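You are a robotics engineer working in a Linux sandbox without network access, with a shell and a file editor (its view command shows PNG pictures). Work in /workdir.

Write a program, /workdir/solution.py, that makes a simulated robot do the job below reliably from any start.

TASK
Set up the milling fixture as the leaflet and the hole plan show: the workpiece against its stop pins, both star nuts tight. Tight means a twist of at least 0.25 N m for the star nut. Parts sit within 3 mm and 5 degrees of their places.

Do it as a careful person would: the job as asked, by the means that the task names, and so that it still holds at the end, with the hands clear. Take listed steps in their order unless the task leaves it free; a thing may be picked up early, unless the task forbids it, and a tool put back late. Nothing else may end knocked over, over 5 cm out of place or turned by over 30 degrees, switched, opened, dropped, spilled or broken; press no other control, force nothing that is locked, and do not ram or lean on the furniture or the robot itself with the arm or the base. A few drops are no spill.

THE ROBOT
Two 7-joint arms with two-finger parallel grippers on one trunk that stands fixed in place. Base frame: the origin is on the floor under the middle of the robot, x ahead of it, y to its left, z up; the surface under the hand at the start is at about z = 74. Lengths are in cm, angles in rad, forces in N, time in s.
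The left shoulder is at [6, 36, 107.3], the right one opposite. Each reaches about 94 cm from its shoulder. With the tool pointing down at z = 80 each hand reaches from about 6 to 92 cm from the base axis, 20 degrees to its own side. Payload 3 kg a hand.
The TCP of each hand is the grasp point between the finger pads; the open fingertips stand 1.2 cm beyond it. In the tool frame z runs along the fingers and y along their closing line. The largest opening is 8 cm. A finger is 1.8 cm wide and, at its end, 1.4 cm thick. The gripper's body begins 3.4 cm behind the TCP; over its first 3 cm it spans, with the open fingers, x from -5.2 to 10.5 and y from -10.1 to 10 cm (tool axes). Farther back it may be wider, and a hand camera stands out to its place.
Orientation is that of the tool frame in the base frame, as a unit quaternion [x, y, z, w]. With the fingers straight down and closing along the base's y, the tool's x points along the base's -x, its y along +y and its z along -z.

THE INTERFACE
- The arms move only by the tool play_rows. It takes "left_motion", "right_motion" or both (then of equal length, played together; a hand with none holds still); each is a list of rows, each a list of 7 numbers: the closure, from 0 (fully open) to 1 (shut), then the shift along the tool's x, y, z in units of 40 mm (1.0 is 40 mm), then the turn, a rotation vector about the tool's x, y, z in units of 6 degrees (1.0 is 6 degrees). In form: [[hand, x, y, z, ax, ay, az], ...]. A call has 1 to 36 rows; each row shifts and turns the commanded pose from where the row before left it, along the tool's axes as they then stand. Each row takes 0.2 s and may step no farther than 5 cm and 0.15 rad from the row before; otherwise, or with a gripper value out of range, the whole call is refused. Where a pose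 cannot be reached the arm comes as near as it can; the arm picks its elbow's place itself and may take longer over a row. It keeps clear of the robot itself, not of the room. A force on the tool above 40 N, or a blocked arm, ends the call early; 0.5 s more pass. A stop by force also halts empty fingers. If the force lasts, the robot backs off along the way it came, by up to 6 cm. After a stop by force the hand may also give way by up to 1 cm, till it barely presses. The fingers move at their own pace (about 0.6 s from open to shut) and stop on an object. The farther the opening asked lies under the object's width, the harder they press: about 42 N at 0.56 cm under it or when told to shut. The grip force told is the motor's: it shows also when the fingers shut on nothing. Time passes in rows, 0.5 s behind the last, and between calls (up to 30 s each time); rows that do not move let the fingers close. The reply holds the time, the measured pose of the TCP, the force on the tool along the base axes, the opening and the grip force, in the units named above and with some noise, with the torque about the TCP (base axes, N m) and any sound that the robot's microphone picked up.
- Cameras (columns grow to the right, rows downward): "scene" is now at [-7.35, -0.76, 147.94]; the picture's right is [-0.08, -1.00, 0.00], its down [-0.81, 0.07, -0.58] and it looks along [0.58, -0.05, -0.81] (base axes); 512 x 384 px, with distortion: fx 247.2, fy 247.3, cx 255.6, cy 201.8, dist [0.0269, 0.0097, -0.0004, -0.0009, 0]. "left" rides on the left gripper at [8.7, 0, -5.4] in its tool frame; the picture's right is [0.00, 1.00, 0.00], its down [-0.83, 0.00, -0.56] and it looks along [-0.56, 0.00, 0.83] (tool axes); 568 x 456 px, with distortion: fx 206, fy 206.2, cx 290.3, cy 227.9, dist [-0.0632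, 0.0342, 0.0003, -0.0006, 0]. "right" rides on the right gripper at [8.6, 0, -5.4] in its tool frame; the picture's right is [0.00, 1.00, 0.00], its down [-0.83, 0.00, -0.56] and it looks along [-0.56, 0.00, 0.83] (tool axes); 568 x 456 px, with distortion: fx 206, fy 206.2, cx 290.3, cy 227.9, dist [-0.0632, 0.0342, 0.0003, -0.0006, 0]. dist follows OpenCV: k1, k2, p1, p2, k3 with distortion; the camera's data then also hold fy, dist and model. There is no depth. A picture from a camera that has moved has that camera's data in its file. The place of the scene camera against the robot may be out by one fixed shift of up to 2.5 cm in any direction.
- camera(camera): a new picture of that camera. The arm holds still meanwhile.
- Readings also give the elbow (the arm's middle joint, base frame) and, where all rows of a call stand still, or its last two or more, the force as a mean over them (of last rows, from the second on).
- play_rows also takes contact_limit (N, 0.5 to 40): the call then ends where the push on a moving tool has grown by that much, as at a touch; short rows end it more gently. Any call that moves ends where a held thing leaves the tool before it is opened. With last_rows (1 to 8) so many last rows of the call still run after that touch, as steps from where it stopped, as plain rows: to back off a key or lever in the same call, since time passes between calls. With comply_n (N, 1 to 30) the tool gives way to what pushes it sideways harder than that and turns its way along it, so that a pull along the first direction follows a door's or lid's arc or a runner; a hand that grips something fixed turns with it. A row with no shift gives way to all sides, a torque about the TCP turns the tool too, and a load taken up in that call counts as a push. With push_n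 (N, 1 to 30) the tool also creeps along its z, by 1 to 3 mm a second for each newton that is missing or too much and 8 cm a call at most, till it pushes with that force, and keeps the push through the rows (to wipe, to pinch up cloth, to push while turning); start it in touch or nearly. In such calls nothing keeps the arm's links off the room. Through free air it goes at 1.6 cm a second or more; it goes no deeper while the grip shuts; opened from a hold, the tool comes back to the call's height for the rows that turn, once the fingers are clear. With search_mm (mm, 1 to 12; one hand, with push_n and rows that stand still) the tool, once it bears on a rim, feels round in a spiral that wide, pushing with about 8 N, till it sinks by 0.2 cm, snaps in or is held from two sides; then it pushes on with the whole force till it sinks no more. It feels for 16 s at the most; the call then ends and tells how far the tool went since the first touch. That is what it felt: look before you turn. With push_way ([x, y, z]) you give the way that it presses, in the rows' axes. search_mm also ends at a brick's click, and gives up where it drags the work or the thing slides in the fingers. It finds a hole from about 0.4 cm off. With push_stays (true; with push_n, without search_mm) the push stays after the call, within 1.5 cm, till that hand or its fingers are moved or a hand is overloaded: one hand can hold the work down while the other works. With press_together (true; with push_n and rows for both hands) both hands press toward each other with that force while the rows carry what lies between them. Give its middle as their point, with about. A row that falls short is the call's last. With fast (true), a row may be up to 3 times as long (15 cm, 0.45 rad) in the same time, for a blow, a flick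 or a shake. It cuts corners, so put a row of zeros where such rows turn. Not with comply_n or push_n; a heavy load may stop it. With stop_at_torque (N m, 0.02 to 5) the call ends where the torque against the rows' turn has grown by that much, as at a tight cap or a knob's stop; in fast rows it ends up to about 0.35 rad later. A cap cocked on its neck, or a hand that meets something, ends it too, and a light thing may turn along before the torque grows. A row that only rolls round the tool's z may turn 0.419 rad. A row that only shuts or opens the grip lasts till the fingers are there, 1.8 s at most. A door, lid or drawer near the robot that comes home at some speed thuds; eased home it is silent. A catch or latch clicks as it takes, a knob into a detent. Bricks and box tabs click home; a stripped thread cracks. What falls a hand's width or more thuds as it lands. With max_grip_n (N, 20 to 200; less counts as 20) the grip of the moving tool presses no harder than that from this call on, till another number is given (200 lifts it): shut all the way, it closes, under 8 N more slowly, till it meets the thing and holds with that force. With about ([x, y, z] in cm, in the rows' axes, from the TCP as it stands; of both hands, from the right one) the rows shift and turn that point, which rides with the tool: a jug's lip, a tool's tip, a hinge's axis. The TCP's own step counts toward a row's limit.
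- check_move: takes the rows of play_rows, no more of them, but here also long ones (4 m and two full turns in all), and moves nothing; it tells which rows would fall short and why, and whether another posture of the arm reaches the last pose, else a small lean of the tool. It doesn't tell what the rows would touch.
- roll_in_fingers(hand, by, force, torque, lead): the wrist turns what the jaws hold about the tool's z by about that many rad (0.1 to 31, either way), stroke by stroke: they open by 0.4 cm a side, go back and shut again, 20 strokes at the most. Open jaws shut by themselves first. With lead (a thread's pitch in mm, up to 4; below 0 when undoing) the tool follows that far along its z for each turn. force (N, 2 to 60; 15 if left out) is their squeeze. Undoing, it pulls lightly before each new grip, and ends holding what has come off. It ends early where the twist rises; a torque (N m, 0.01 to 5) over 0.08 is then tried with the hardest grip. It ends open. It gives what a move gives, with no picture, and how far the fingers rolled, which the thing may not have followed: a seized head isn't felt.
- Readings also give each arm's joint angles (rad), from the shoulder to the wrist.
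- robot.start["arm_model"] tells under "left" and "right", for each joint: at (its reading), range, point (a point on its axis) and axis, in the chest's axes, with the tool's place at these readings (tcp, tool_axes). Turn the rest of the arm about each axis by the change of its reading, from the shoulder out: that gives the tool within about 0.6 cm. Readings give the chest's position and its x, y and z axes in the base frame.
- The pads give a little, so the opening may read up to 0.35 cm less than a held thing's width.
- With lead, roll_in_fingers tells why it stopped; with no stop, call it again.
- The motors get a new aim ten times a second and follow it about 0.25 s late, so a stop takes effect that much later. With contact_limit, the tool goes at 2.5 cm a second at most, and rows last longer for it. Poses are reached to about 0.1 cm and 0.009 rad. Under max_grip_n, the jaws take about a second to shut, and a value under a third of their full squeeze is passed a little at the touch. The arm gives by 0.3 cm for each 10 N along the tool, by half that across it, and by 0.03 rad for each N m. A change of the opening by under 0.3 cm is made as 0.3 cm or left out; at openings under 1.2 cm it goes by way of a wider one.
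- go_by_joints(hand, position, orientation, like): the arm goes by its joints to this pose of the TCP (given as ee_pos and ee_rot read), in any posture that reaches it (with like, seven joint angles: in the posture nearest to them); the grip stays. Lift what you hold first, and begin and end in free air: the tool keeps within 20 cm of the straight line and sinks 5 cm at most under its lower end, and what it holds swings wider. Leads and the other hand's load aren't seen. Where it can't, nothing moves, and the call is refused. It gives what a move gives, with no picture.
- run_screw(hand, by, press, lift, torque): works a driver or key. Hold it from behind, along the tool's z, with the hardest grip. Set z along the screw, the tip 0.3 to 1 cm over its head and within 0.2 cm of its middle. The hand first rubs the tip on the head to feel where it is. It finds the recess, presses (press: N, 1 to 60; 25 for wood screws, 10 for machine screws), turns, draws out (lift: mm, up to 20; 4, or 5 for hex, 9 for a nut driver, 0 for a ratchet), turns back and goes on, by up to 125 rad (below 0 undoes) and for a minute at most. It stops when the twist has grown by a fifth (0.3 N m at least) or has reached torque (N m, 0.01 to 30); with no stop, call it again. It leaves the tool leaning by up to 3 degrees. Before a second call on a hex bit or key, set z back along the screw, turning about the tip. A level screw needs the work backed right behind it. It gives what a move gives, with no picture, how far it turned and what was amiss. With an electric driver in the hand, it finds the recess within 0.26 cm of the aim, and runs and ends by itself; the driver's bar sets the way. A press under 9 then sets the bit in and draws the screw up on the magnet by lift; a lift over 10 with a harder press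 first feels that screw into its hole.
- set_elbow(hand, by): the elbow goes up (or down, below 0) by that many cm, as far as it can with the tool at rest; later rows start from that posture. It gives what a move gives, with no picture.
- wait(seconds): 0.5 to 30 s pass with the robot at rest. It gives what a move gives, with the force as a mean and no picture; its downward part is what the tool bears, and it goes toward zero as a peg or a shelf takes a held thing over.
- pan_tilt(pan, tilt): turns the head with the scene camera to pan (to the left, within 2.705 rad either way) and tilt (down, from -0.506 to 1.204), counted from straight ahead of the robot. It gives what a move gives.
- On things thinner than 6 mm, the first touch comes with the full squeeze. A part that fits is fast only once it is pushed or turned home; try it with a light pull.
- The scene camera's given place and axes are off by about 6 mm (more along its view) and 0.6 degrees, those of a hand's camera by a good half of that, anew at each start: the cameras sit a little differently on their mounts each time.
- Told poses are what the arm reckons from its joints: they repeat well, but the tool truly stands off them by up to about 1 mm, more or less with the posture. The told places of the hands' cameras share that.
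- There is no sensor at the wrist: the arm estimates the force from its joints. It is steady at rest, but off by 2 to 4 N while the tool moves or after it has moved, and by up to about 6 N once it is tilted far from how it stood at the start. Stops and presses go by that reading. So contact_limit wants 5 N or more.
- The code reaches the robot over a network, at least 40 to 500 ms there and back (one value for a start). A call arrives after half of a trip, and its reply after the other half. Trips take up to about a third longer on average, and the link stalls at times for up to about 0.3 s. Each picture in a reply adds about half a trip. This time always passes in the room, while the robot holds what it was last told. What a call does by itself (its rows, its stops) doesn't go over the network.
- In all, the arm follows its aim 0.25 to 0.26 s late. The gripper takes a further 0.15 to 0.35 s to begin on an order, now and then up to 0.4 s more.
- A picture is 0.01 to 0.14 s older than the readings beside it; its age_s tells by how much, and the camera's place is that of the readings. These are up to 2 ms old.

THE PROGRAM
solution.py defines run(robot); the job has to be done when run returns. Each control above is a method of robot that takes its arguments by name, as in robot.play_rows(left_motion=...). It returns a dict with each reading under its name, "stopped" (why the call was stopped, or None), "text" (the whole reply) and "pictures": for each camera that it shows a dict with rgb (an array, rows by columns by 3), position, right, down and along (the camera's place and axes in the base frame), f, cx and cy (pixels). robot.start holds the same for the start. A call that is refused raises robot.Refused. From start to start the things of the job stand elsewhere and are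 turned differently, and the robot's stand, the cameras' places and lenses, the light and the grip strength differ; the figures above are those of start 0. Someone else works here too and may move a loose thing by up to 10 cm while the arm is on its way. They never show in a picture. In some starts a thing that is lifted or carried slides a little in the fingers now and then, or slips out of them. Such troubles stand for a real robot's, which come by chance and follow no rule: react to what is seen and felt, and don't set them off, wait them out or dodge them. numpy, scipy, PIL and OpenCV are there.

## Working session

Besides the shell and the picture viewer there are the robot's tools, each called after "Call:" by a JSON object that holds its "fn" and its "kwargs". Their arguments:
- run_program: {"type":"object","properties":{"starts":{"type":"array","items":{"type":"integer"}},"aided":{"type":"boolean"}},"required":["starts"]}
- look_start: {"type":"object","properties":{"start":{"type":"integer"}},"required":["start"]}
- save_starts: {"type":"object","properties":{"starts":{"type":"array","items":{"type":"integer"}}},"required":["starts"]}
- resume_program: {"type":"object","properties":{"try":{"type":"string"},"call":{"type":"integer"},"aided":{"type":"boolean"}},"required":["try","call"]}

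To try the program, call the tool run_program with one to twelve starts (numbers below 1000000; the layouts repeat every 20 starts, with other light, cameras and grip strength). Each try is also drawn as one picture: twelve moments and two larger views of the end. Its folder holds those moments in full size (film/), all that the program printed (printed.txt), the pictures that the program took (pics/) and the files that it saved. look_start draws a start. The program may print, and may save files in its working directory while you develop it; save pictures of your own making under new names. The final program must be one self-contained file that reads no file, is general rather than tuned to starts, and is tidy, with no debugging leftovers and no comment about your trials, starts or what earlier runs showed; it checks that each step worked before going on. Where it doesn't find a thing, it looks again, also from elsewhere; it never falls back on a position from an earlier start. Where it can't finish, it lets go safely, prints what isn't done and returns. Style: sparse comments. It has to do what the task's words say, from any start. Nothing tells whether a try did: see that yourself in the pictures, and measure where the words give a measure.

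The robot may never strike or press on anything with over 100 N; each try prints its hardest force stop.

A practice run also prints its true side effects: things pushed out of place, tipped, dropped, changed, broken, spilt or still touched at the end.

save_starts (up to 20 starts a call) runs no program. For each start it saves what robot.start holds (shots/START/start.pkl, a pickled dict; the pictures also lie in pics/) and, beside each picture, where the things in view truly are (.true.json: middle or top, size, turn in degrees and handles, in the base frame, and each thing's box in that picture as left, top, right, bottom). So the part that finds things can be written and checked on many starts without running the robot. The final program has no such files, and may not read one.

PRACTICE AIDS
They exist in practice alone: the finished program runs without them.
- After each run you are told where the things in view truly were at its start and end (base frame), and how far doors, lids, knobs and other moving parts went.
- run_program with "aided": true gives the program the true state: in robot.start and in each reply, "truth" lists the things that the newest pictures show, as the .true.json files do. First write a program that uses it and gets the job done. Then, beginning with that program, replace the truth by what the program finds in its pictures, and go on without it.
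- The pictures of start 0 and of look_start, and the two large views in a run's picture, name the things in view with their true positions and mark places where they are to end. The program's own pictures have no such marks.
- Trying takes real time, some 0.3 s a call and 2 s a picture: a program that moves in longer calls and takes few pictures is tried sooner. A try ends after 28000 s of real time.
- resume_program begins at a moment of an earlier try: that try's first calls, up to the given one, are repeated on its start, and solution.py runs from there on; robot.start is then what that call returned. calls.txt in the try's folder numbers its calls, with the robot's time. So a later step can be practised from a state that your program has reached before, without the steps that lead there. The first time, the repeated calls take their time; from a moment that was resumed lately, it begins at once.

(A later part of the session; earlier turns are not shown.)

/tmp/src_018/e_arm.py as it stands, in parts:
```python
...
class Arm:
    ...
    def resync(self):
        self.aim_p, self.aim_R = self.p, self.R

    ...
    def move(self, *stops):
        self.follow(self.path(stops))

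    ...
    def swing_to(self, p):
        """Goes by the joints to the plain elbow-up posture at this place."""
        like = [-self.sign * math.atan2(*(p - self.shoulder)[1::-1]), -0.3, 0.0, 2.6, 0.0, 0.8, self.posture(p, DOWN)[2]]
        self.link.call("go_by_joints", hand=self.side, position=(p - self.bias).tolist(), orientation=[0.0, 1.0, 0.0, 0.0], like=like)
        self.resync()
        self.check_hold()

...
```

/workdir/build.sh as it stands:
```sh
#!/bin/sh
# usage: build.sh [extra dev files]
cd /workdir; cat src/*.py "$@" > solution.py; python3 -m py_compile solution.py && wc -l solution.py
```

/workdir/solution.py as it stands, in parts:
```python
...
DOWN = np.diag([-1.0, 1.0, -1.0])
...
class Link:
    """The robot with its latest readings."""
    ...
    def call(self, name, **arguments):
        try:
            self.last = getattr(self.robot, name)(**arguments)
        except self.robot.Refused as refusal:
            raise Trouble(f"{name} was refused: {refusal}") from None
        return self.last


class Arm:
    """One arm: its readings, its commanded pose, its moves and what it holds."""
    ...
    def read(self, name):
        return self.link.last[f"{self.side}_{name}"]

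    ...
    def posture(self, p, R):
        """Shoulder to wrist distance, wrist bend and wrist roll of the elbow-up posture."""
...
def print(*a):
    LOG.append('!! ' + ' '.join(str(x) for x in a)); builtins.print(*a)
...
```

```bash
cd /workdir && cat src/c_parts.py; cat dev/trace.py dev/ed.py; ls; ls dev
```

```text
FAINT = 0.4  # weight of edges on bare steel, which mirrors its surroundings

# Spread allowed in a fit, along and about three axes.
FREE = (0.5, 0.5, 0.3, 0.15, 0.15, 0.2)
FLAT = (0.5, 0.5, 0.03, 0.002, 0.002, 0.2)
NEARLY = (0.15, 0.15, 0.15, 0.05, 0.05, 0.05)
GRIPPED = (0.3, 0.05, 0.1, 0.01, 0.04, 0.01)


def ring(r, lobes=0.0):
    a = np.linspace(0, 2 * math.pi, 36 if lobes else 12 + 4 * round(3 * r), endpoint=False)
    return (r + lobes * np.cos(6 * a))[:, None] * np.c_[np.cos(a), np.sin(a)]


def mirrored(half, step):
    """Evenly spaced points round a polygon, given its corners on one side of the x axis."""
    points = np.array(half + [(x, -y) for x, y in half[::-1]] + half[:1], float)
    run = np.r_[0, np.cumsum(norm(np.diff(points, axis=0)))]
    s = np.linspace(0, run[-1], round(run[-1] / step), endpoint=False)
    return np.c_[np.interp(s, run, points[:, 0]), np.interp(s, run, points[:, 1])]


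def lifted(xy, z):
    return np.c_[xy, np.full(len(xy), z)]


def outward(outline):
    along = unit(np.roll(outline, -1, 0) - np.roll(outline, 1, 0))
    return lifted(along[:, ::-1] * [1, -1], 0.0)


class Shape:
    """A stack of prisms (outline, bottom, top, colour) about z, with bores (radius, x, height, facing) and a ball.

    It looks the same after a turn by period (0 for round shapes); flat is the bearing of the side that it can lie on.
    """

    def __init__(self, name, prisms, bores=(), ball=None, bevel=0.0, period=0.0, flat=0.0):
        self.name, self.prisms, self.ball, self.period, self.flat = name, prisms, ball, period, flat
        self.height = sum(ball) if ball else prisms[-1][2]
        outline, self.grip_low, self.grip_high, self.colour = max(prisms, key=lambda q: norm(q[0]).max())
        self.radius, self.width = norm(outline).max(), np.ptp(outline[:, 1])
        self.centre = UP * (self.grip_low + self.grip_high) / 2
        rims, skin = [], []
        for outline, z0, z1, colour in prisms:
            side = outward(outline)
            inner = np.vstack([outline[::2] - 0.22 * side[::2, :2], 0.6 * outline[1::3]])
            inner = [p for p in inner if all(norm(p - [x, 0]) > r + 0.15 for r, x, _, _ in bores)]
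            for z, way in ((z0, -1), (z1, 1)):
                rims.append(np.c_[lifted(outline, z), side, lifted(0 * outline, way), side, np.full(len(side), 1.0 if colour else FAINT)])
                skin += [(*p, z, 0, 0, way, colour) for p in inner]
            skin += [(*p, z0 + (z1 - z0) * s, *n, colour) for s in (0.25, 0.75) for p, n in zip(outline[::2], side[::2])]
        for r, x, z, way in bores:
            face = lifted(0 * ring(r), way)
            rims.append(np.c_[lifted(ring(r) + [x, 0], z), face, face, outward(ring(r)), np.full(len(face), 0.7)])
        rims = np.vstack(rims)
        rims = rims[~self.contains(rims[:, :3] + 0.05 * rims[:, 6:9], -0.05)]
        self.rim, self.rim_side, self.rim_face, across = np.hsplit(rims[:, :-1], 4)
        self.rim_weight = rims[:, -1]
        self.rim_along = np.cross(UP, across)
        self.rim_bevel = bevel * (self.rim_face[:, 2:] > self.rim_side[:, 2:])
        self.skin, self.skin_out = np.hsplit(np.array([q[:6] for q in skin]), 2)
        self.skin_colour = np.array([q[6] for q in skin])
        self.cloud = np.vstack([self.rim, self.skin, UP * self.height])

    def contains(self, P, margin=0.04):
        a, r, z = np.arctan2(P[..., 1], P[..., 0]), np.hypot(P[..., 0], P[..., 1]), P[..., 2]
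        inside = norm(P - UP * self.ball[0]) < self.ball[1] - margin if self.ball else np.zeros(r.shape, bool)
        for outline, z0, z1, _ in self.prisms:
            reach = np.interp(a, np.arctan2(outline[:, 1], outline[:, 0]), norm(outline), period=2 * math.pi)
            inside |= (z > z0 + 0.01) & (z < z1 - 0.01) & (r < reach - margin)
        return inside

    def shows(self, P, eye):
        steps = np.array([0.2, 0.5, 0.9, 1.4, 2.0, 2.8, 4.0])[:, None, None]
        return ~self.contains(P + steps * unit(eye - P)).any(0)

    def edges(self, eye):
        """Points, directions and weights of the edges seen from eye."""
        side, face = (((eye - self.rim) * n).sum(1) for n in (self.rim_side, self.rim_face))
        rim = self.rim - self.rim_bevel * np.where((side + face > 0)[:, None], self.rim_face, self.rim_side)
        rows = [np.c_[rim, self.rim_along, self.rim_weight * np.where(side * face < 0, 1.0, 0.6)][(side > 0) | (face > 0)]]
        for outline, z0, z1, colour in self.prisms:
            facing = ((eye[:2] - outline) * outward(outline)[:, :2]).sum(1)
            for i in np.flatnonzero(facing * np.roll(facing, 1) < 0):
                xy = outline[i if abs(facing[i]) < abs(facing[i - 1]) else i - 1]
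                rows += [[*xy, z, *UP, 1.0 if colour else FAINT] for z in np.arange(z0 + 0.2, z1 - 0.1, 0.3)]
        if self.ball:
            toward = unit(eye - UP * self.ball[0])
            spokes = lifted(ring(1.0), 0.0) @ rot(swing(UP, toward)).T
            rows.append(np.c_[UP * self.ball[0] + self.ball[1] * spokes, np.cross(toward, spokes), np.full(len(spokes), FAINT)])
        rows = np.vstack(rows)
        rows = rows[self.shows(rows[:, :3], eye)]
        return rows[:, :3], rows[:, 3:6], rows[:, 6]


def pin(name, r, top, colour, *more, **options):
    return Shape(name, [(ring(0.46), 0.0, SHANK, ""), (ring(r), SHANK, top, colour), *more], bevel=0.12, **options)


PAD = pin("rest pad", 0.88, 2.7, "black")
STOP = pin("stop pin", 1.04, 3.9, "silver")
HEEL = pin("heel post", 1.08, 4.5, "gold")
SETTER = pin("tool setter", 1.35, 4.8, "orange", (ring(0.9), 4.8, 5.4, "silver"))
BALL = pin("datum ball", 1.0, 2.7, "green", (ring(0.35), 2.7, 3.5, ""), ball=(4.2, 0.75))
WASHER = Shape("washer", [(ring(1.28), 0.0, 0.8, "silver")], [(0.53, 0, 0.8, 1), (0.53, 0, 0.0, -1)], bevel=0.07)
NUT = Shape("star nut", [(ring(1.02), 0.0, 0.9, "gold"), (ring(1.78, 0.24), 0.9, 2.2, "red")], [(0.53, 0, 2.2, 1), (0.45, 0, 0.0, -1)],
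            period=math.pi / 3, flat=math.pi / 6)
CLAMP = Shape("strap clamp", [(mirrored([(4.2, 1.4), (-2.1, 1.4), (-3.6, 0.65)], 0.45), 0.0, 1.2, "black")],
              [(0.53, 0, 1.2, 1), (0.53, 0, 0.0, -1)], period=2 * math.pi, flat=math.pi / 2)
WORK = Shape("workpiece", [(mirrored([(7.9, 2.8), (-7.9, 2.8)], 0.7), 0.0, 1.8, "silver"),
                           (mirrored([(4.7, 2.4), (4.3, 2.8), (-4.3, 2.8), (-4.7, 2.4)], 0.7), 1.8, 3.4, "silver")],
             [(1.6, 0, 3.4, 1), (0.45, 3.4, 3.4, 1), (0.45, -3.4, 3.4, 1)], period=math.pi)
PINS = (PAD, STOP, HEEL, SETTER, BALL)


class Part:
    """A shape at a pose; what lies under floor is hidden."""

    def __init__(self, shape, p, R, floor=0.0):
        self.shape, self.p, self.R, self.floor = shape, np.array(p, float), R, floor
        self.sharp, self.score, self.resting, self.views = 0.0, 0.0, False, []

    def moved(self, by=0.0, turn=np.eye(3)):
        """A copy, shifted and turned about its centre."""
        return Part(self.shape, self.centre + by - turn @ self.R @ self.shape.centre, turn @ self.R, self.floor)

    def out_of(self, p, R):
        """The part in the room, if its pose is given in this frame."""
        return Part(self.shape, p + R @ self.p, R @ self.R)

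    def within(self, p, R):
        return Part(self.shape, (self.p - p) @ R, R.T @ self.R)

    @property
    def centre(self):
        return self.p + self.R @ self.shape.centre

    @property
    def cloud(self):
        return self.p + self.shape.cloud @ self.R.T

    @property
    def core(self):
        return self.centre + 0.7 * (self.cloud - self.centre)

    @property
    def tilt(self):
        return math.acos(np.clip(self.R[2, 2], -1, 1))

    def edges(self, view):
        """Edge points in the room, their pixels, their normals in the picture and their weights."""
        points, along, weight = self.shape.edges((view.p - self.p) @ self.R)
        P = self.p + points @ self.R.T
        uv = view.project(P)
        run = view.project(P + 0.05 * along @ self.R.T) - uv
        keep = view.sees(uv) & (P[:, 2] > self.floor - 0.1)
        weight = weight * np.minimum(norm(run) * norm(P - view.p) / (0.05 * view.focal[0]), 1)
        return P[keep], uv[keep], unit(run[keep])[:, ::-1] * [1, -1], weight[keep]

    def face(self, eye):
        """Points of the skin whose colour can be told from eye, and their colours."""
        shape, eye = self.shape, (eye - self.p) @ self.R
        facing = (unit(eye - shape.skin) * shape.skin_out).sum(1) > 0.3
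        mirror = np.isin(shape.skin_colour, ("silver", "black")) & (shape.skin_out @ self.R[2] < 0.5)
        keep = facing & ~mirror & (shape.skin_colour != "") & shape.shows(shape.skin, eye)
        return self.p + shape.skin[keep] @ self.R.T, shape.skin_colour[keep]

    def measure(self, view, reach):
        """Offsets of the picture's edges from the part's, their strength, and their change with the pose."""
        P, uv, normal, weight = self.edges(view)
        scale = view.scale(self.centre)
        s = np.linspace(-1, 1, 21) * max(reach * scale, 1.5)
        line = uv[:, None] + s[:, None] * normal[:, None]
        a, b = sample(view.rgb, line + 0.7 * normal[:, None]), sample(view.rgb, line - 0.7 * normal[:, None])
        slope = norm(a - b)
        crest = (slope[:, 1:-1] >= slope[:, :-2]) & (slope[:, 1:-1] >= slope[:, 2:])
        rows, k = np.arange(len(P)), 1 + (slope[:, 1:-1] * crest * np.exp(-(s[1:-1] / s[-1]) ** 2)).argmax(1)
        before, peak, after = slope[rows, k - 1], slope[rows, k], slope[rows, k + 1]
        offset = s[k] + (s[1] - s[0]) * np.clip((after - before) / np.maximum(4 * peak - 2 * before - 2 * after, 1e-3), -1, 1)
        strength = np.clip(norm(np.log(a[rows, k] / b[rows, k])) / 0.15 - 0.3, 0, 1) * crest.any(1)
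        if reach <= 0.2:
            gap = (uv + offset[:, None] * normal)[:, None] - uv
            nearer = np.abs((gap * normal).sum(-1)) < np.abs(offset)[:, None] - 0.5
            strength[(nearer & (norm(gap) < 0.25 * scale) & (np.abs(normal @ normal.T) > 0.85)).any(1)] = 0
        J = np.stack([((view.project(P + 0.01 * e) - uv) * normal).sum(1) / 0.01 for e in np.eye(3)], 1)
        slack = 0.4 + 0.035 * scale
        return offset / slack, strength, weight, np.hstack([J, np.cross(P - self.centre, J)]) / slack

    def fit(self, views, freedom, axes=np.eye(3), reach=0.35):
        """Draws the part onto its edges; freedom is the spread allowed along and about the axes."""
        basis = np.kron(np.eye(2), axes) * freedom
        moved = np.zeros(6)
        for span, soft in ((reach, 3.0), (0.7 * reach, 2.0), (0.2, 1.2), (0.15, 0.8), (0.15, 0.8)):
            offset, strength, weight, J = (np.concatenate(q) for q in zip(*(self.measure(view, span) for view in views)))
            J, step = J @ basis, np.zeros(6)
            for _ in range(3):
                w = 0.5 * strength * weight / (1 + ((offset - J @ step) / soft) ** 2)
                step = np.linalg.solve((J.T * w) @ J + np.eye(6), (J.T * w) @ offset - moved)
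            moved += step
            shift, turn = np.split(basis @ step, 2)
            centre, self.R = self.centre + shift, rot(turn) @ self.R
            self.p = centre - self.R @ self.shape.centre
        (self.sharp, self.score), self.views = self.judge(views), views
        return self

    def judge(self, views):
        """How well the part matches the pictures where it is, from 0 to 1: by its edges, and by edges and colour."""
        edge = weights = match = count = 0.0
        for view in views:
            offset, strength, weight, _ = self.measure(view, 0.15)
            edge, weights = edge + (strength * np.exp(-offset ** 2 / 2)) @ weight, weights + weight.sum()
            P, colours = self.face(view.p)
            uv = view.project(P)
            seen = view.sees(uv)
            match += sum(view.match(uv[seen & (colours == c)], c).sum() for c in set(colours))
            count += seen.sum()
        return edge / (weights + 3) * np.array([1, match / (count + 1)])

    def shown_in(self, views):
        """The nearest few views that have the part well in the picture."""
        good = [v for v in views if v.sees(v.project(self.centre)) and unit(self.centre - v.p) @ v.R[:, 2] > 0.55]
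        return sorted(good, key=lambda v: norm(self.centre - v.p))[:5]

    def overlaps(self, other):
        if norm(self.centre - other.centre) > 12:
            return False
        return any(a.shape.contains((b.core - a.p) @ a.R).mean() > 0.15 for a, b in ((self, other), (other, self)))


import builtins, pickle, traceback, time as _t
PARK = {}; LOG = []; SHOTS = []; JOB = []
def print(*a):
    LOG.append('!! ' + ' '.join(str(x) for x in a)); builtins.print(*a)
def log(*a):
    t = JOB[0].link.last['time'] if JOB else 0
    LOG.append(f'{t:6.1f} ' + ' '.join(fmt(x) for x in a))
def fmt(x):
    if isinstance(x, Part): return f'<{x.shape.name} {fmt(x.p)} t{math.degrees(x.tilt):.0f} h{math.degrees(heading(x.R)):.0f} s{x.score:.2f} e{x.sharp:.2f}{"r" * x.resting}>'
    if isinstance(x, Shape): return x.name
    if isinstance(x, Arm): return x.side
    if isinstance(x, Grip): return f'grip({fmt(x.held.p)} c{x.cost:.2f} u{x.use})'
    if isinstance(x, View): return f'#{getattr(x, "n", "")}'
    if isinstance(x, np.ndarray):
        if x.shape == (3, 3): return f'R(y{math.degrees(heading(x @ DOWN)):.0f} l{math.degrees(math.acos(np.clip(-x[2, 2], -1, 1))):.0f})'
        return '[' + ' '.join(f'{v:.2f}' for v in x.ravel()[:10]) + ']'
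    if isinstance(x, (float, np.floating)): return f'{x:.2f}'
    if isinstance(x, (list, tuple)): return '(' + ' '.join(fmt(v) for v in x) + ')'
    if isinstance(x, dict): return '{' + ' '.join(f'{getattr(k, "name", k)}:{fmt(v)}' for k, v in x.items()) + '}'
    return str(x)
def traced(cls, name, before=False, after=None):
    f = getattr(cls, name)
    def g(self, *a, **k):
        if before: log('>', name, *a)
        r = f(self, *a, **k)
        x = after(self, r, a) if after else None
        if x: log(' ', name, *x)
        return r
    setattr(cls, name, g)
_init = Job.__init__
TRUTH = [None]
class Proxy:
    def __init__(s, r): s.r = r
    def __getattr__(s, n): return getattr(s.r, n)
    def camera(s, **k):
        r = s.r.camera(**k); TRUTH[0] = r.get('truth'); return r
def __init(self, robot): _init(self, Proxy(robot)); JOB.append(self)
Job.__init__ = __init
_look = Arm.look
def __look(self):
    v = _look(self); v.n = len(SHOTS)
    SHOTS.append(dict(side=self.side, mount=self.mount, bias=self.bias, wood=self.wood, p=self.p, R=self.R, width=self.read('width'), told=v.told_p, time=self.link.last['time'], truth=TRUTH[0]))
    return v
Arm.look = __look
_call = Link.call
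NCALL = [0]
def __call(self, name, **k):
    r = _call(self, name, **k); side = k.get('hand') or ('left' if 'left_motion' in k else 'right')
    extra = [f'{a[:70]}:{str(b)[:90]}' for a, b in r.items() if a not in self.robot.start and 'joints allow' not in a and 'mean' not in a and 'stopped in row' not in a and 'stops so far' not in a and a != 'truth']
    if r['stopped'] or extra or name != 'play_rows' or 'push_n' in k:
        log('    ', name, side, {a: b for a, b in k.items() if 'motion' not in a and a != 'hand'}, r[side + '_ee_pos'], r[side + '_wrist_force'], 'w', r[side + '_width'], (r['stopped'] or '')[:60], *extra)
    return r
Link.call = __call
for n in ('install', 'pick', 'hand_over', 'set_down', 'hunt', 'survey', 'run_down', 'drag'): traced(Job, n, True)
traced(Job, 'lower', True, lambda s, r, a: [a[0].held.out_of(a[0].p, a[0].R), a[0].R, 'q', a[0].read('joint angles')])
traced(Job, 'at_goal', False, lambda s, r, a: [r, a[0], a[0].centre - a[1].centre] if norm(a[0].centre - a[1].centre) < 3 else [])
traced(Job, 'park', False, lambda s, r, a: [a[0], a[0].read('joint angles')] if a[0].read('joint angles') != PARK.get(a[0]) and not PARK.update({a[0]: a[0].read('joint angles')}) and abs(a[0].read('joint angles')[2]) > 0.7 else [])
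traced(Arm, 'swing_to', True)
traced(Bench, 'follow_plate', False, lambda s, r, a: [s.middle, heading(s.R)])
traced(Job, 'get_bearings', False, lambda s, r, a: [s.bench.middle] + [[x.mount, x.bias, x.wood] for x in s.arms])
traced(Bench, 'track', False, lambda s, r, a: [a[1], r])
traced(Bench, 'drift', False, lambda s, r, a: [a[0], r])
traced(Bench, 'update', False, lambda s, r, a: [a[0], a[4:5]] + ['\n          ' + fmt(q) for q in s.loose])
traced(Arm, 'shut_on', False, lambda s, r, a: [s.R, s.held_width, s.held, s.held_look])
UPD = []
_upd = Bench.update
def __upd(self, views, wanted, low, high, astray=None, known=()):
    pk = lambda L: [(q.shape.name, q.p, q.R, q.floor, q.score, q.sharp, q.resting) for q in L]
    UPD.append(dict(views=[v.n for v in views], wanted={k.name: n for k, n in wanted.items()}, low=low, high=high, astray=astray and astray.name, loose=pk(self.loose), placed=pk(self.placed), blocks=list(self.blocks), top=np.packbits(self.top), walls=self.walls, middle=self.middle, R=self.R))
    t = _t.process_time(); _upd(self, views, wanted, low, high, astray, known); UPD[-1].update(after=pk(self.loose), cpu=_t.process_time() - t)
Bench.update = __upd
_seen = Arm.follow_slide
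def __seen(self, view):
    h, b = self.held, self.held_look; n = self.seen_held(view, b); r = _seen(self, view)
    log('  slide', view, n.centre - b.centre, math.degrees(rotvec(n.R @ b.R.T)[1]), n.sharp, *(['SLID', self.held.centre - h.centre, math.degrees(rotvec(self.held.R @ h.R.T)[1]), self.held_look.sharp] if self.held is not h else []))
    return r
Arm.follow_slide = __seen
_survey = Job.survey; NS = [0]
def __survey(self, shape):
    NS[0] += 1
    if NS[0] > 5: raise SystemError('too many surveys')
    return _survey(self, shape)
Job.survey = __survey
_run = run
def run(robot):
    try: _run(robot)
    except Exception: LOG.append(traceback.format_exc()); builtins.print(traceback.format_exc()[-600:])
    finally:
        log('END cpu', _t.process_time())
        open('log.txt', 'w').write('\n'.join(LOG))
        b = JOB[0].bench
        pickle.dump(dict(shots=SHOTS, updates=UPD, middle=b and b.middle, yaw=b and heading(b.R)), open('shots.pkl', 'wb'))
def sub(path, old, new, count=1):
    s=open(path).read(); assert old in s, (path, old); open(path,'w').write(s.replace(old,new,count))
def between(path, a, b, new):
    s=open(path).read(); i=s.index(a); j=s.index(b,i) if b else len(s); open(path,'w').write(s[:i]+new+s[j:])
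A,B,C,S,D,E,F,G=['/workdir/src/'+n+'.py' for n in 'a_geom b_view c_parts c_search d_bench e_arm f_plan g_job'.split()]
__pycache__
build.sh
dev
lg
lv
pics
runs
shots
solution.py
src
start0
v
why
base.py
calib.py
cam.py
drop.py
e1.py
e2.py
e3.py
e4.py
e5.py
e6.py
e7.py
ed.py
goals.py
held.py
load.py
o1.py
o2.py
p1.py
p2.py
rep.py
show.py
slides.py
stop_after.py
sv.py
t1.py
t10.py
t11.py
t12.py
t13.py
t14.py
t15.py
t16.py
t17.py
t18.py
t19.py
t2.py
t20.py
t21.py
t22.py
t23.py
t24.py
t25.py
t26.py
t27.py
t28.py
t29.py
t3.py
t30.py
t31.py
t32.py
t4.py
t8.py
t9.py
trace.py
truth.py
```

```bash
cd /workdir && ls runs | tail -30; grep -n -m3 "refused" runs/020_start114/log.txt | cut -c1-400; n=$(grep -n -m1 "refused" runs/020_start114/log.txt | cut -d: -f1); sed -n "$((n-45)),$((n+12))p" runs/020_start114/log.txt | cut -c1-260
```

```text
018_start78
018_start79
018_start81
018_start85
018_start86
018_start91
019_start100
019_start101
019_start102
019_start103
019_start104
019_start105
019_start106
019_start107
019_start108
019_start109
019_start110
019_start111
020_start112
020_start113
020_start114
020_start115
020_start116
020_start117
020_start118
020_start119
020_start123
020_start127
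020_start129
020_start134
86:!! go_by_joints was refused: it found no way there; nothing moved; trying again
88:!! go_by_joints was refused: it found no way there; nothing moved; trying again
90:!! go_by_joints was refused: it found no way there; nothing moved; trying again
          <tool setter [57.49 22.14 74.02] t0 h1 s0.62 e0.74r> 
          <heel post [53.12 28.47 73.98] t0 h-1 s0.65 e0.74r> 
          <stop pin [76.17 19.24 73.98] t0 h3 s0.64 e0.65r> 
          <rest pad [79.80 35.91 73.99] t0 h2 s0.64 e0.83r> 
          <rest pad [53.83 -16.58 76.66] t180 h-180 s0.47 e0.60r>
 106.3 > pick left <rest pad [79.80 35.91 73.99] t0 h2 s0.64 e0.83r> grip([-0.78 0.00 3.04] c0.25 u0) <rest pad [79.80 35.91 73.99] t0 h-165 s0.00 e0.00> 3.00
 125.0   track (#25) <rest pad [79.75 35.83 73.99] t0 h2 s0.68 e0.79r>
 129.7   track (#25 #26) <rest pad [79.75 35.82 73.99] t0 h3 s0.67 e0.81r>
 131.0   shut_on R(y-165 l14) 1.66 <rest pad [-0.86 0.00 3.06] t166 h-180 s0.00 e0.00> <rest pad [-0.92 -0.00 3.05] t165 h-180 s0.00 e0.74>
 131.0 > lower left <rest pad [70.61 -8.91 74.66] t0 h-135 s0.00 e0.00> 1.50 True
 136.0   slide #28 [-0.01 0.03 -0.01] 0.03 0.72
 136.0   drift #28 [0.00 -0.00 -0.02]
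 140.2   slide #29 [-0.02 0.03 -0.01] -0.45 0.71
 140.2   drift #29 [0.01 -0.03 0.00]
 146.2      play_rows left {contact_limit:7.00} (70.63 -8.91 77.89) (-0.20 -2.00 -0.30) w 1.66 stopped in row 10 (left hand): the force on the tool changed
 146.2   lower <rest pad [70.62 -8.93 74.70] t0 h-135 s0.00 e0.00> R(y-135 l14) q (0.52 1.21 0.26 0.93 -0.56 1.05 -1.46)
 149.6   drift #30 [0.02 -0.02 -0.01]
 149.6   at_goal True <rest pad [70.62 -8.95 74.66] t0 h-91 s0.76 e0.80> [0.02 -0.04 0.00]
 149.6   at_goal True <rest pad [70.62 -8.95 74.66] t0 h-91 s0.76 e0.80> [0.02 -0.04 0.00]
 149.6 > install (rest pad B5 -1.50)
 149.6 > pick left <rest pad [77.70 12.87 74.01] t0 h2 s0.70 e0.83r> grip([0.62 0.00 3.04] c0.20 u0) <rest pad [77.70 12.87 74.01] t0 h-30 s0.00 e0.00> 2.11
 154.7   track (#31) <rest pad [77.70 12.87 74.01] t0 h2 s0.69 e0.80r>
 159.5   track (#31 #32) <rest pad [77.71 12.87 74.03] t0 h2 s0.66 e0.75r>
 160.8   shut_on R(y-30 l11) 1.70 <rest pad [0.59 -0.00 3.07] t169 h-180 s0.00 e0.00> <rest pad [0.55 0.07 3.07] t169 h-180 s0.00 e0.60>
 160.8 > lower left <rest pad [67.60 -14.91 74.66] t0 h-60 s0.00 e0.00> 1.50 True
 165.0   slide #34 [0.05 0.04 0.13] -0.28 0.76 SLID [0.05 0.00 0.13] -0.28 0.76
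 165.0   drift #34 [0.04 -0.01 0.01]
 166.8   slide #35 [0.03 0.04 0.08] -0.30 0.80
 166.8   drift #35 [0.07 0.03 0.02]
 170.5      play_rows left {contact_limit:7.00} (67.55 -15.02 77.99) (-1.80 -2.40 -0.50) w 1.66 stopped in row 11 (left hand): the force on the tool changed
 170.5   lower <rest pad [67.61 -14.99 74.72] t0 h-60 s0.00 e0.00> R(y-60 l11) q (0.53 1.14 0.23 1.10 -0.18 0.74 -0.30)
 174.3   drift #36 [0.07 -0.00 0.04]
 174.3   at_goal True <rest pad [67.64 -14.92 74.66] t0 h-90 s0.81 e0.84> [0.04 -0.01 0.00]
 174.3   at_goal True <rest pad [67.64 -14.92 74.66] t0 h-90 s0.81 e0.84> [0.04 -0.01 0.00]
 174.3 > install (rest pad C7 -1.50)
 174.3 > pick right <rest pad [53.83 -16.58 76.66] t180 h-180 s0.47 e0.60r> grip([0.00 0.00 -0.05] c0.00 u1) <rest pad [53.83 -16.58 76.66] t180 h175 s0.00 e0.00> 3.00
 184.5   track (#37) <rest pad [53.98 -16.70 76.66] t180 h180 s0.29 e0.46r>
 189.3   track (#37 #38) <rest pad [54.01 -16.60 76.66] t180 h180 s0.30 e0.39r>
 191.5   shut_on R(y-4 l0) 1.07 <rest pad [0.11 0.00 -0.04] t0 h0 s0.00 e0.00> <rest pad [-0.03 0.01 -0.21] t0 h0 s0.00 e0.36>
 191.5 > hand_over right
 197.2   slide #40 [0.08 -0.01 0.14] 0.55 0.44
 216.7 > swing_to [30.01 64.01 98.31]
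 218.6      go_by_joints left {position:(29.95 63.97 98.32) orientation:(0.00 1.00 0.00 0.00) like:(-0.86 -0.30 0.00 2.60 0.00 0.80 -0.86)} (29.97 63.98 98.28) (0.40 -2.80 -0.10) w 3.40 
!! the fingers missed the rest pad; trying again
 224.3 > swing_to [30.01 -63.99 98.31]
!! go_by_joints was refused: it found no way there; nothing moved; trying again
 225.3 > swing_to [30.01 -63.99 98.31]
!! go_by_joints was refused: it found no way there; nothing moved; trying again
 226.4 > swing_to [30.01 -63.99 98.31]
!! go_by_joints was refused: it found no way there; nothing moved; trying again
 227.4 > swing_to [30.01 -63.99 98.31]
!! go_by_joints was refused: it found no way there; nothing moved; trying again
 228.4 > swing_to [30.01 -63.99 98.31]
!! go_by_joints was refused: it found no way there; nothing moved; trying again
 229.5 > swing_to [30.01 -63.99 98.31]
!! go_by_joints was refused: it found no way there; nothing moved; trying again
 230.5 > swing_to [30.01 -63.99 98.31]
!! go_by_joints was refused: it found no way there; nothing moved; trying again
```

```bash
cd /workdir && sed -n 115,140p runs/020_start114/calls.txt | cut -c1-250; cat dev/t30.py dev/t31.py dev/t28.py dev/t20.py
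```

```text
115 197.2 s play_rows
116 197.3 s camera
117 201.6 s play_rows
118 202.7 s play_rows
119 202.8 s camera
120 204.1 s play_rows
121 206.2 s play_rows
122 207.4 s play_rows
123 208.5 s play_rows
124 209.8 s play_rows
125 212.9 s play_rows
126 216.7 s play_rows
127 218.6 s go_by_joints
128 224.3 s play_rows
129 225.3 s play_rows
130 226.4 s play_rows
131 227.4 s play_rows
132 228.4 s play_rows
133 229.5 s play_rows
134 230.5 s play_rows
135 231.5 s play_rows
136 232.5 s play_rows
137 233.6 s play_rows
138 234.6 s play_rows
139 235.6 s play_rows
140 236.7 s play_rows
# all hypotheses near true fallen parts in hunts: rank by several keys
exec(open('/workdir/dev/t28.py').read().split("if __name__")[0])
out=[]
for run in sorted(os.path.basename(os.path.dirname(p)) for pat in sys.argv[1:] for p in glob.glob(f'/workdir/runs/{pat}*/shots.pkl')):
    V,S=run_views(run)
    for n,u in enumerate(S['updates']):
        if not u['astray'] or len(u['views'])>8 or SH[u['astray']] in (CLAMP,WORK,WASHER): continue
        b=bench_of(u); vs=[V[i] for i in u['views']]; sh=SH[u['astray']]
        T={}
        for v in vs:
            for t in v.shot['truth'] or []:
                if KIND.get(t['name']) is sh: T[tuple(np.round(np.array(t['centre'])/1.5))]=t
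        T=[t for t in T.values() if (np.array(t['centre'][:2])>u['low']+2).all() and (np.array(t['centre'][:2])<u['high']-2).all() and not any(norm(q.centre-t['centre'])<1.5 for q in b.placed)]
        for t in T:
            c=np.array(t['centre']); lv=b.support(c)
            def levels(s): return [(lv-(0.1 if lv>b.table else 0),k) for k in tilts(s)]+[(b.table+0.6,STANDING)]
            F=[q for q in b.search(vs,{sh:1},c[:2]-6,c[:2]+6,levels) if norm(q.centre-c)<2.5]
            out.append((run,n,sh.name,t['tilt'],[(math.degrees(q.tilt),q.score,q.sharp,norm(q.p+q.R[:,2]*sh.height/2-c)) for q in F]))
        for i in u['views']: list.__setitem__(V,i,None) if False else None
    del V
pickle.dump(out,open(f'/tmp/t30_{sys.argv[1]}.pkl','wb'))
import pickle,glob,numpy as np
O=[x for f in glob.glob('/tmp/t30_*.pkl') for x in pickle.load(open(f,'rb'))]
print(len(O),'cases; none found',sum(not x[4] for x in O))
for name,key in dict(score=lambda h:h[1],ss=lambda h:h[1]*h[2],sss=lambda h:h[1]*h[2]**2,sharp=lambda h:h[2]).items():
    bad=[]
    for run,n,sh,t,H in O:
        if not H: continue
        ok=lambda h: min(abs(h[0]-t),abs(180-h[0]-t) if 60<t<120 else 999)<25 and h[3]<0.6
        h=max(H,key=key)
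        if not ok(h) and any(map(ok,H)): bad.append((run[4:],n,sh,t,np.round(h,2).tolist(),np.round(max(filter(ok,H),key=key),2).tolist()))
    print(name,len(bad)); [print('   ',b) for b in bad[:6]]
m=[]
for run,n,sh,t,H in O:
    ok=lambda h: min(abs(h[0]-t),abs(180-h[0]-t) if 60<t<120 else 999)<25 and h[3]<0.6
    if not any(map(ok,H)): print('no right one',run,n,sh,t,np.round(sorted(H,key=lambda h:-h[1])[:2],2).tolist())
exec(open('/workdir/dev/load.py').read())
SH={s.name:s for s in PINS+(WASHER,NUT,CLAMP,WORK)}
def bench_of(u):
    b=Bench(u['middle'],heading(u['R'])); b.blocks=u['blocks']; b.walls=u['walls']; b.top=np.unpackbits(u['top'])[:b.top.size].reshape(b.top.shape).astype(bool)
    def un(L):
        o=[]
        for n,p,R,fl,sc,sh,re in L:
            q=Part(SH[n],p,R,fl); q.score,q.sharp,q.resting=sc,sh,re; o.append(q)
        return o
    b.loose,b.placed=un(u['loose']),un(u['placed']); return b
def f(q): return f'<{q.shape.name} {q.centre} t{math.degrees(q.tilt):.0f} s{q.score:.2f} e{q.sharp:.2f} {"r"*q.resting}>'
if __name__=='__main__':
    V,S=run_views(sys.argv[1]); u=S['updates'][int(sys.argv[2])]; b=bench_of(u); vs=[V[i] for i in u['views']]; sh=SH[u['astray']]
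    print(u['views'])
    o=Overhead(vs,np.maximum(u['low'],b.low),np.minimum(u['high'],b.high))
    for t in tilts(sh):
        for g in o.candidates(sh,t,b.table,lambda xy:True,4):
            q=b.settle(g,vs); print(round(t,2),g.centre,f(q),[round(float(q.judge([v])[1]),2) for v in vs])
exec(open('/workdir/dev/load.py').read())
ims=[]
for run in sys.argv[1:]:
    V,S=run_views(run); views=V[:18]
    for side in ('right','left'):
        vs=[v for v in views if v.side==side]; w=wood_tone(vs,S['middle'],S['yaw']); print(run,side,vs[0].wood,w)
        for v in vs: v.wood=w
    b=Bench(S['middle'],S['yaw']); b.map_room(views); print(b.blocks[1:] and (b.blocks[1][0],b.blocks[1][2]))
    want={s:len(h) for s,h,_ in HOLE_PLAN}; t=time.time()
    print(b.update(views,want,b.low,b.high),round(time.time()-t),sorted([(round(float(q.score),2),q.shape.name) for q in b.loose])[:int(os.environ.get("N",3))])
    wood=Overhead(views,b.low,b.high).layer(74,'wood')[0][...,0]; top=(b.top*255).astype(np.uint8)
    im=np.dstack([top,(wood*255).astype(np.uint8),top*0])
    for w in b.walls:
        if w[2]<74.2: k=((w[:2]-b.low)/CELL).astype(int); cv2.circle(im,(int(k[1]),int(k[0])),1,(0,0,255),-1)
    ims.append(np.ascontiguousarray(im[::-1,::-1][:248,:592])); del V,views
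sheet(ims,2)
```

```bash
cd /workdir && cp solution.py /tmp/sol_before_probe.py && cat > dev/probe.py <<'EOF'


def run(robot):
    link = Link(robot); arm = Arm(link, "right")
    print(arm.read("joint angles"), arm.p, arm.read("width"), arm.read("elbow"))
    print(robot.start["arm_model"]["right"]["range"])
    p = arm.shoulder + [24, -28, -9]
    like = [-arm.sign * math.atan2(*(p - arm.shoulder)[1::-1]), -0.3, 0.0, 2.6, 0.0, 0.8, arm.posture(p, DOWN)[2]]
    print(like)
    for name, q, k in (("same", p, dict(like=like)), ("higher", p + [0, 0, 8], dict(like=like)), ("ahead", p + [15, 10, 3], dict(like=like)), ("nolike", p, {})):
        try:
            r = link.call("go_by_joints", hand="right", position=q.tolist(), orientation=[0.0, 1.0, 0.0, 0.0], **k)
            print(name, "ok", arm.read("joint angles"), arm.p)
            break
        except Trouble as t:
            print(name, t)
EOF
./build.sh dev/probe.py
```

```text
1618 solution.py
```

Call:
{"fn": "resume_program", "kwargs": {"try": "020_start114", "call": 128}}

```text
start 114: the program ran to its end; ended at 226 s after 4 calls; force stops 0; side effects: fx pad3 is still touched; picture: runs/021_start114/film.png
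truly, at the start (base frame, cm): rest pad middle [77.6, 12.8, 75.3], turned 175.0 degrees; rest pad middle [79.7, 35.8, 75.3], turned -95.0 degrees; rest pad middle [56.7, -9.7, 75.3], turned -97.0 degrees; stop pin middle [65.7, 21.8, 76.4], turned -90.0 degrees; stop pin middle [65.7, 12.2, 76.4], turned -90.0 degrees; stop pin middle [76.0, 19.1, 75.9], turned 108.0 degrees; heel post middle [53.0, 28.3, 76.3], turned -60.0 degrees; heel post middle [53.5, 11.4, 76.3], turned 82.0 degrees; datum ball middle [76.4, 6.4, 76.5], turned -21.0 degrees; tool setter middle [57.4, 22.0, 76.7], turned 161.0 degrees; aluminium workpiece middle [62.4, -50.1, 75.7], turned -97.0 degrees; strap clamp middle [61.4, -37.7, 74.6], turned -4.0 degrees; thick washer middle [55.2, -55.2, 74.4], turned 129.0 degrees; strap clamp middle [80.4, -57.3, 74.6], turned 80.0 degrees; thick washer middle [80.0, -46.8, 74.4], turned 22.0 degrees; star nut middle [72.9, -48.1, 75.1], turned -11.0 degrees
truly, at the end (base frame, cm): rest pad middle [67.5, -15.0, 76.0], turned 146.0 degrees; rest pad middle [70.5, -9.0, 76.0], turned -65.0 degrees; rest pad middle [29.6, -64.8, 96.6], turned 2.0 degrees; stop pin middle [65.7, 21.8, 76.4], turned -90.0 degrees; stop pin middle [65.7, 12.2, 76.4], turned -90.0 degrees; stop pin middle [76.0, 19.1, 75.9], turned 108.0 degrees; heel post middle [53.0, 28.3, 76.3], turned -60.0 degrees; heel post middle [53.5, 11.4, 76.3], turned 82.0 degrees; datum ball middle [76.4, 6.4, 76.5], turned -21.0 degrees; tool setter middle [57.4, 22.0, 76.7], turned 161.0 degrees; aluminium workpiece middle [62.4, -50.1, 75.7], turned -97.0 degrees; strap clamp middle [61.4, -37.7, 74.6], turned -4.0 degrees; thick washer middle [55.2, -55.2, 74.4], turned 129.0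 degrees; strap clamp middle [80.4, -57.3, 74.6], turned 80.0 degrees; thick washer middle [80.0, -46.8, 74.4], turned 22.0 degrees; star nut middle [72.9, -48.1, 75.1], turned -11.0 degrees
[-2.786, 1.07, 1.96, 2.665, -1.004, 1.295, -0.101] [ 30.02 -63.94  98.24] 1.07 [-15.9, -52.31, 125.19]
[[-2.86234, 2.86234], [-1.72788, 1.72788], [-2.86234, 2.86234], [0.10472, 3.03687], [-2.86234, 2.86234], [-0.57596, 3.12414], [-3.64774, 2.07694]]
[-0.8621700546672264, -0.3, 0.0, 2.6, 0.0, 0.8, -0.8621700546672266]
same go_by_joints was refused: it found no way there; nothing moved
higher go_by_joints was refused: it found no way there; nothing moved
ahead go_by_joints was refused: it found no way there; nothing moved
nolike ok [-2.635, 1.428, 1.915, 2.634, -1.199, 1.609, 0.03] [ 29.97 -64.01  98.3 ]
```

```bash
cd /workdir && cat > dev/probe.py <<'EOF'


def run(robot):
    link = Link(robot); arm = Arm(link, "right"); arm.closure = 1.0
    show = lambda n: print(n, arm.read("joint angles"), arm.p, arm.read("elbow"), link.last["stopped"], link.last["time"])
    p = arm.shoulder + [24, -28, -9]
    arm.move((arm.shoulder + [45, -22, -5], DOWN)); show("out")
    for i in range(2):
        r = link.call("set_elbow", hand="right", by=25.0); arm.resync(); show("elbow"); print(r["text"][:300])
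    arm.move((p, DOWN)); show("back")
    try:
        arm.swing_to(p); show("swung")
    except Trouble as t:
        print(t)
EOF
./build.sh dev/probe.py; sed -n 1,40p runs/020_start114/log.txt | grep -v '^          ' | cut -c1-200; grep -h -c "swing_to" runs/019*/log.txt runs/020*/log.txt | tr '\n' ' '
```

```text
1616 solution.py
   3.5 > swing_to [30.01 64.01 98.31]
   5.1      go_by_joints left {position:(30.01 64.01 98.31) orientation:(0.00 1.00 0.00 0.00) like:(-0.86 -0.30 0.00 2.60 0.00 0.80 -0.86)} (30.03 64.05 98.35) (0.90 0.10 0.00) w 7.99 
  58.8   update (#1 #2 #3 #4 #5 #6 #7 #8 #9 #10 #11 #12 #13 #14 #15 #16 #17 #18) (None) 
  58.8   get_bearings [70.60 -14.91 76.16] ([0.12 -0.06 -0.07 -0.01 -0.01 0.00] [-0.06 -0.04 0.01] [5.12 0.10 -0.26]) ([0.04 0.26 -0.37 0.00 0.00 0.01] [0.06 0.04 -0.01] [4.93 0.07 -0.25])
  58.8 > install (rest pad C3 -1.50)
  58.8 > pick right <rest pad [56.76 -9.60 73.98] t0 h0 s0.76 e0.83r> grip([-0.78 0.00 3.04] c0.25 u0) <rest pad [56.76 -9.60 73.98] t0 h0 s0.00 e0.00> 3.00
  88.7   track (#19) <rest pad [56.78 -9.60 73.98] t0 h0 s0.76 e0.83r>
  93.5   track (#19 #20) None
!! the rest pad is not where it was; trying again
  94.8 > hunt [56.76 -9.59 77.16] rest pad
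 106.3   update (#21 #22 #23 #24) (rest pad) 
0 4 3 3 2 3 4 0 6 5 3 6 3 3 26 4 0 3 1 3 3 2 4 3 
```

Call:
{"fn": "resume_program", "kwargs": {"try": "020_start114", "call": 128}}

```text
start 114: the program ran to its end; ended at 230 s after 5 calls; force stops 0; side effects: fx pad3 is still touched; picture: runs/022_start114/film.png
truly, at the start (base frame, cm): rest pad middle [77.6, 12.8, 75.3], turned 175.0 degrees; rest pad middle [79.7, 35.8, 75.3], turned -95.0 degrees; rest pad middle [56.7, -9.7, 75.3], turned -97.0 degrees; stop pin middle [65.7, 21.8, 76.4], turned -90.0 degrees; stop pin middle [65.7, 12.2, 76.4], turned -90.0 degrees; stop pin middle [76.0, 19.1, 75.9], turned 108.0 degrees; heel post middle [53.0, 28.3, 76.3], turned -60.0 degrees; heel post middle [53.5, 11.4, 76.3], turned 82.0 degrees; datum ball middle [76.4, 6.4, 76.5], turned -21.0 degrees; tool setter middle [57.4, 22.0, 76.7], turned 161.0 degrees; aluminium workpiece middle [62.4, -50.1, 75.7], turned -97.0 degrees; strap clamp middle [61.4, -37.7, 74.6], turned -4.0 degrees; thick washer middle [55.2, -55.2, 74.4], turned 129.0 degrees; strap clamp middle [80.4, -57.3, 74.6], turned 80.0 degrees; thick washer middle [80.0, -46.8, 74.4], turned 22.0 degrees; star nut middle [72.9, -48.1, 75.1], turned -11.0 degrees
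truly, at the end (base frame, cm): rest pad middle [67.5, -15.0, 76.0], turned 146.0 degrees; rest pad middle [70.5, -9.0, 76.0], turned -65.0 degrees; rest pad middle [29.7, -64.8, 96.5], turned 4.0 degrees; stop pin middle [65.7, 21.8, 76.4], turned -90.0 degrees; stop pin middle [65.7, 12.2, 76.4], turned -90.0 degrees; stop pin middle [76.0, 19.1, 75.9], turned 108.0 degrees; heel post middle [53.0, 28.3, 76.3], turned -60.0 degrees; heel post middle [53.5, 11.4, 76.3], turned 82.0 degrees; datum ball middle [76.4, 6.4, 76.5], turned -21.0 degrees; tool setter middle [57.4, 22.0, 76.7], turned 161.0 degrees; aluminium workpiece middle [62.4, -50.1, 75.7], turned -97.0 degrees; strap clamp middle [61.4, -37.7, 74.6], turned -4.0 degrees; thick washer middle [55.2, -55.2, 74.4], turned 129.0 degrees; strap clamp middle [80.4, -57.3, 74.6], turned 80.0 degrees; star nut middle [72.9, -48.1, 75.1], turned -11.0 degrees; star nut middle [77.6, -66.6, 75.1], turned 46.0 degrees
out [-2.04, 0.757, 1.751, 2.238, -0.805, 1.211, 0.127] [ 50.96 -57.84 102.36] [3.9, -58.12, 131.29] None 226.1
elbow [-2.403, 0.213, 1.977, 2.29, -0.236, 0.953, -0.281] [ 50.97 -57.89 102.36] [8.48, -43.9, 138.91] None 227.6
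time: 227.6
left_ee_pos: [29.96, 64.01, 98.31]
left_ee_rot: [-0.001, 1.0, 0.002, -0.002]
left_wrist_force: [-2.0, -1.5, 0.2]
left_torque: [0.24, -0.06, 0.07]
left_width: 3.4
left_grip_force: 0.2
left_joint angles: [-0.771, -0.426, -0.094, 2.754, -0.059, 0.812, -0.815]
left_elbow: [1.51, 32.68, 139.5
elbow [-2.402, 0.213, 1.977, 2.29, -0.237, 0.953, -0.279] [ 50.97 -57.92 102.35] [8.51, -44.0, 138.89] None 228.5
time: 228.5
left_ee_pos: [29.97, 63.98, 98.31]
left_ee_rot: [0.0, 1.0, 0.002, -0.002]
left_wrist_force: [-2.0, -1.6, 0.3]
left_torque: [0.25, -0.06, 0.07]
left_width: 3.4
left_grip_force: 0.0
left_joint angles: [-0.771, -0.426, -0.094, 2.754, -0.059, 0.812, -0.815]
left_elbow: [1.51, 32.68, 139.51]

back [-2.81, 1.044, 1.969, 2.672, -0.988, 1.264, -0.122] [ 29.98 -64.04  98.26] [-15.81, -51.59, 126.01] None 230.2
go_by_joints was refused: it found no way there; nothing moved
```

```bash
cd /workdir && cat > dev/probe.py <<'EOF'


def run(robot):
    link = Link(robot); arm = Arm(link, "right"); arm.closure = 1.0
    show = lambda n: print(n, arm.read("joint angles"), arm.p, arm.read("elbow"), link.last["stopped"], link.last["time"])
    p = arm.shoulder + [24, -28, -9]
    r = link.call("set_elbow", hand="right", by=25.0); arm.resync(); show("elbow")
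    try:
        arm.swing_to(p); show("swung")
    except Trouble as t:
        print(t)
        q = arm.shoulder + [45, -22, -5]
        arm.move((q, DOWN)); show("out")
        arm.swing_to(q); show("swung")
EOF
./build.sh dev/probe.py
```

```text
1616 solution.py
```

Call:
{"fn": "resume_program", "kwargs": {"try": "020_start114", "call": 128}}

```text
start 114: the program ran to its end; ended at 231 s after 4 calls; force stops 0; side effects: fx pad3 is still touched; picture: runs/023_start114/film.png
truly, at the start (base frame, cm): rest pad middle [77.6, 12.8, 75.3], turned 175.0 degrees; rest pad middle [79.7, 35.8, 75.3], turned -95.0 degrees; rest pad middle [56.7, -9.7, 75.3], turned -97.0 degrees; stop pin middle [65.7, 21.8, 76.4], turned -90.0 degrees; stop pin middle [65.7, 12.2, 76.4], turned -90.0 degrees; stop pin middle [76.0, 19.1, 75.9], turned 108.0 degrees; heel post middle [53.0, 28.3, 76.3], turned -60.0 degrees; heel post middle [53.5, 11.4, 76.3], turned 82.0 degrees; datum ball middle [76.4, 6.4, 76.5], turned -21.0 degrees; tool setter middle [57.4, 22.0, 76.7], turned 161.0 degrees; aluminium workpiece middle [62.4, -50.1, 75.7], turned -97.0 degrees; strap clamp middle [61.4, -37.7, 74.6], turned -4.0 degrees; thick washer middle [55.2, -55.2, 74.4], turned 129.0 degrees; strap clamp middle [80.4, -57.3, 74.6], turned 80.0 degrees; thick washer middle [80.0, -46.8, 74.4], turned 22.0 degrees; star nut middle [72.9, -48.1, 75.1], turned -11.0 degrees
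truly, at the end (base frame, cm): rest pad middle [67.5, -15.0, 76.0], turned 146.0 degrees; rest pad middle [70.5, -9.0, 76.0], turned -65.0 degrees; rest pad middle [50.6, -58.8, 100.5], turned 3.0 degrees; stop pin middle [65.7, 21.8, 76.4], turned -90.0 degrees; stop pin middle [65.7, 12.2, 76.4], turned -90.0 degrees; stop pin middle [76.0, 19.1, 75.9], turned 108.0 degrees; heel post middle [53.0, 28.3, 76.3], turned -60.0 degrees; heel post middle [53.5, 11.4, 76.3], turned 82.0 degrees; datum ball middle [76.4, 6.4, 76.5], turned -21.0 degrees; tool setter middle [57.4, 22.0, 76.7], turned 161.0 degrees; aluminium workpiece middle [62.4, -50.1, 75.7], turned -97.0 degrees; strap clamp middle [61.4, -37.7, 74.6], turned -4.0 degrees; thick washer middle [55.2, -55.2, 74.4], turned 129.0 degrees; strap clamp middle [80.4, -57.3, 74.6], turned 80.0 degrees; thick washer middle [80.0, -46.8, 74.4], turned 22.0 degrees; star nut middle [72.9, -48.1, 75.1], turned -11.0 degrees
elbow [-2.84, 0.97, 1.991, 2.676, -0.934, 1.213, -0.152] [ 30.03 -63.94  98.24] [-14.78, -50.4, 127.89] None 225.3
go_by_joints was refused: it found no way there; nothing moved
out [-2.07, 0.653, 1.749, 2.25, -0.723, 1.143, 0.075] [ 51.04 -57.95 102.25] [4.48, -55.7, 133.31] None 227.1
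swung [-0.475, -0.079, 0.021, 2.293, 0.0, 0.932, -0.456] [ 50.99 -58.02 102.27] [11.2, -38.5, 139.51] None 230.9
```

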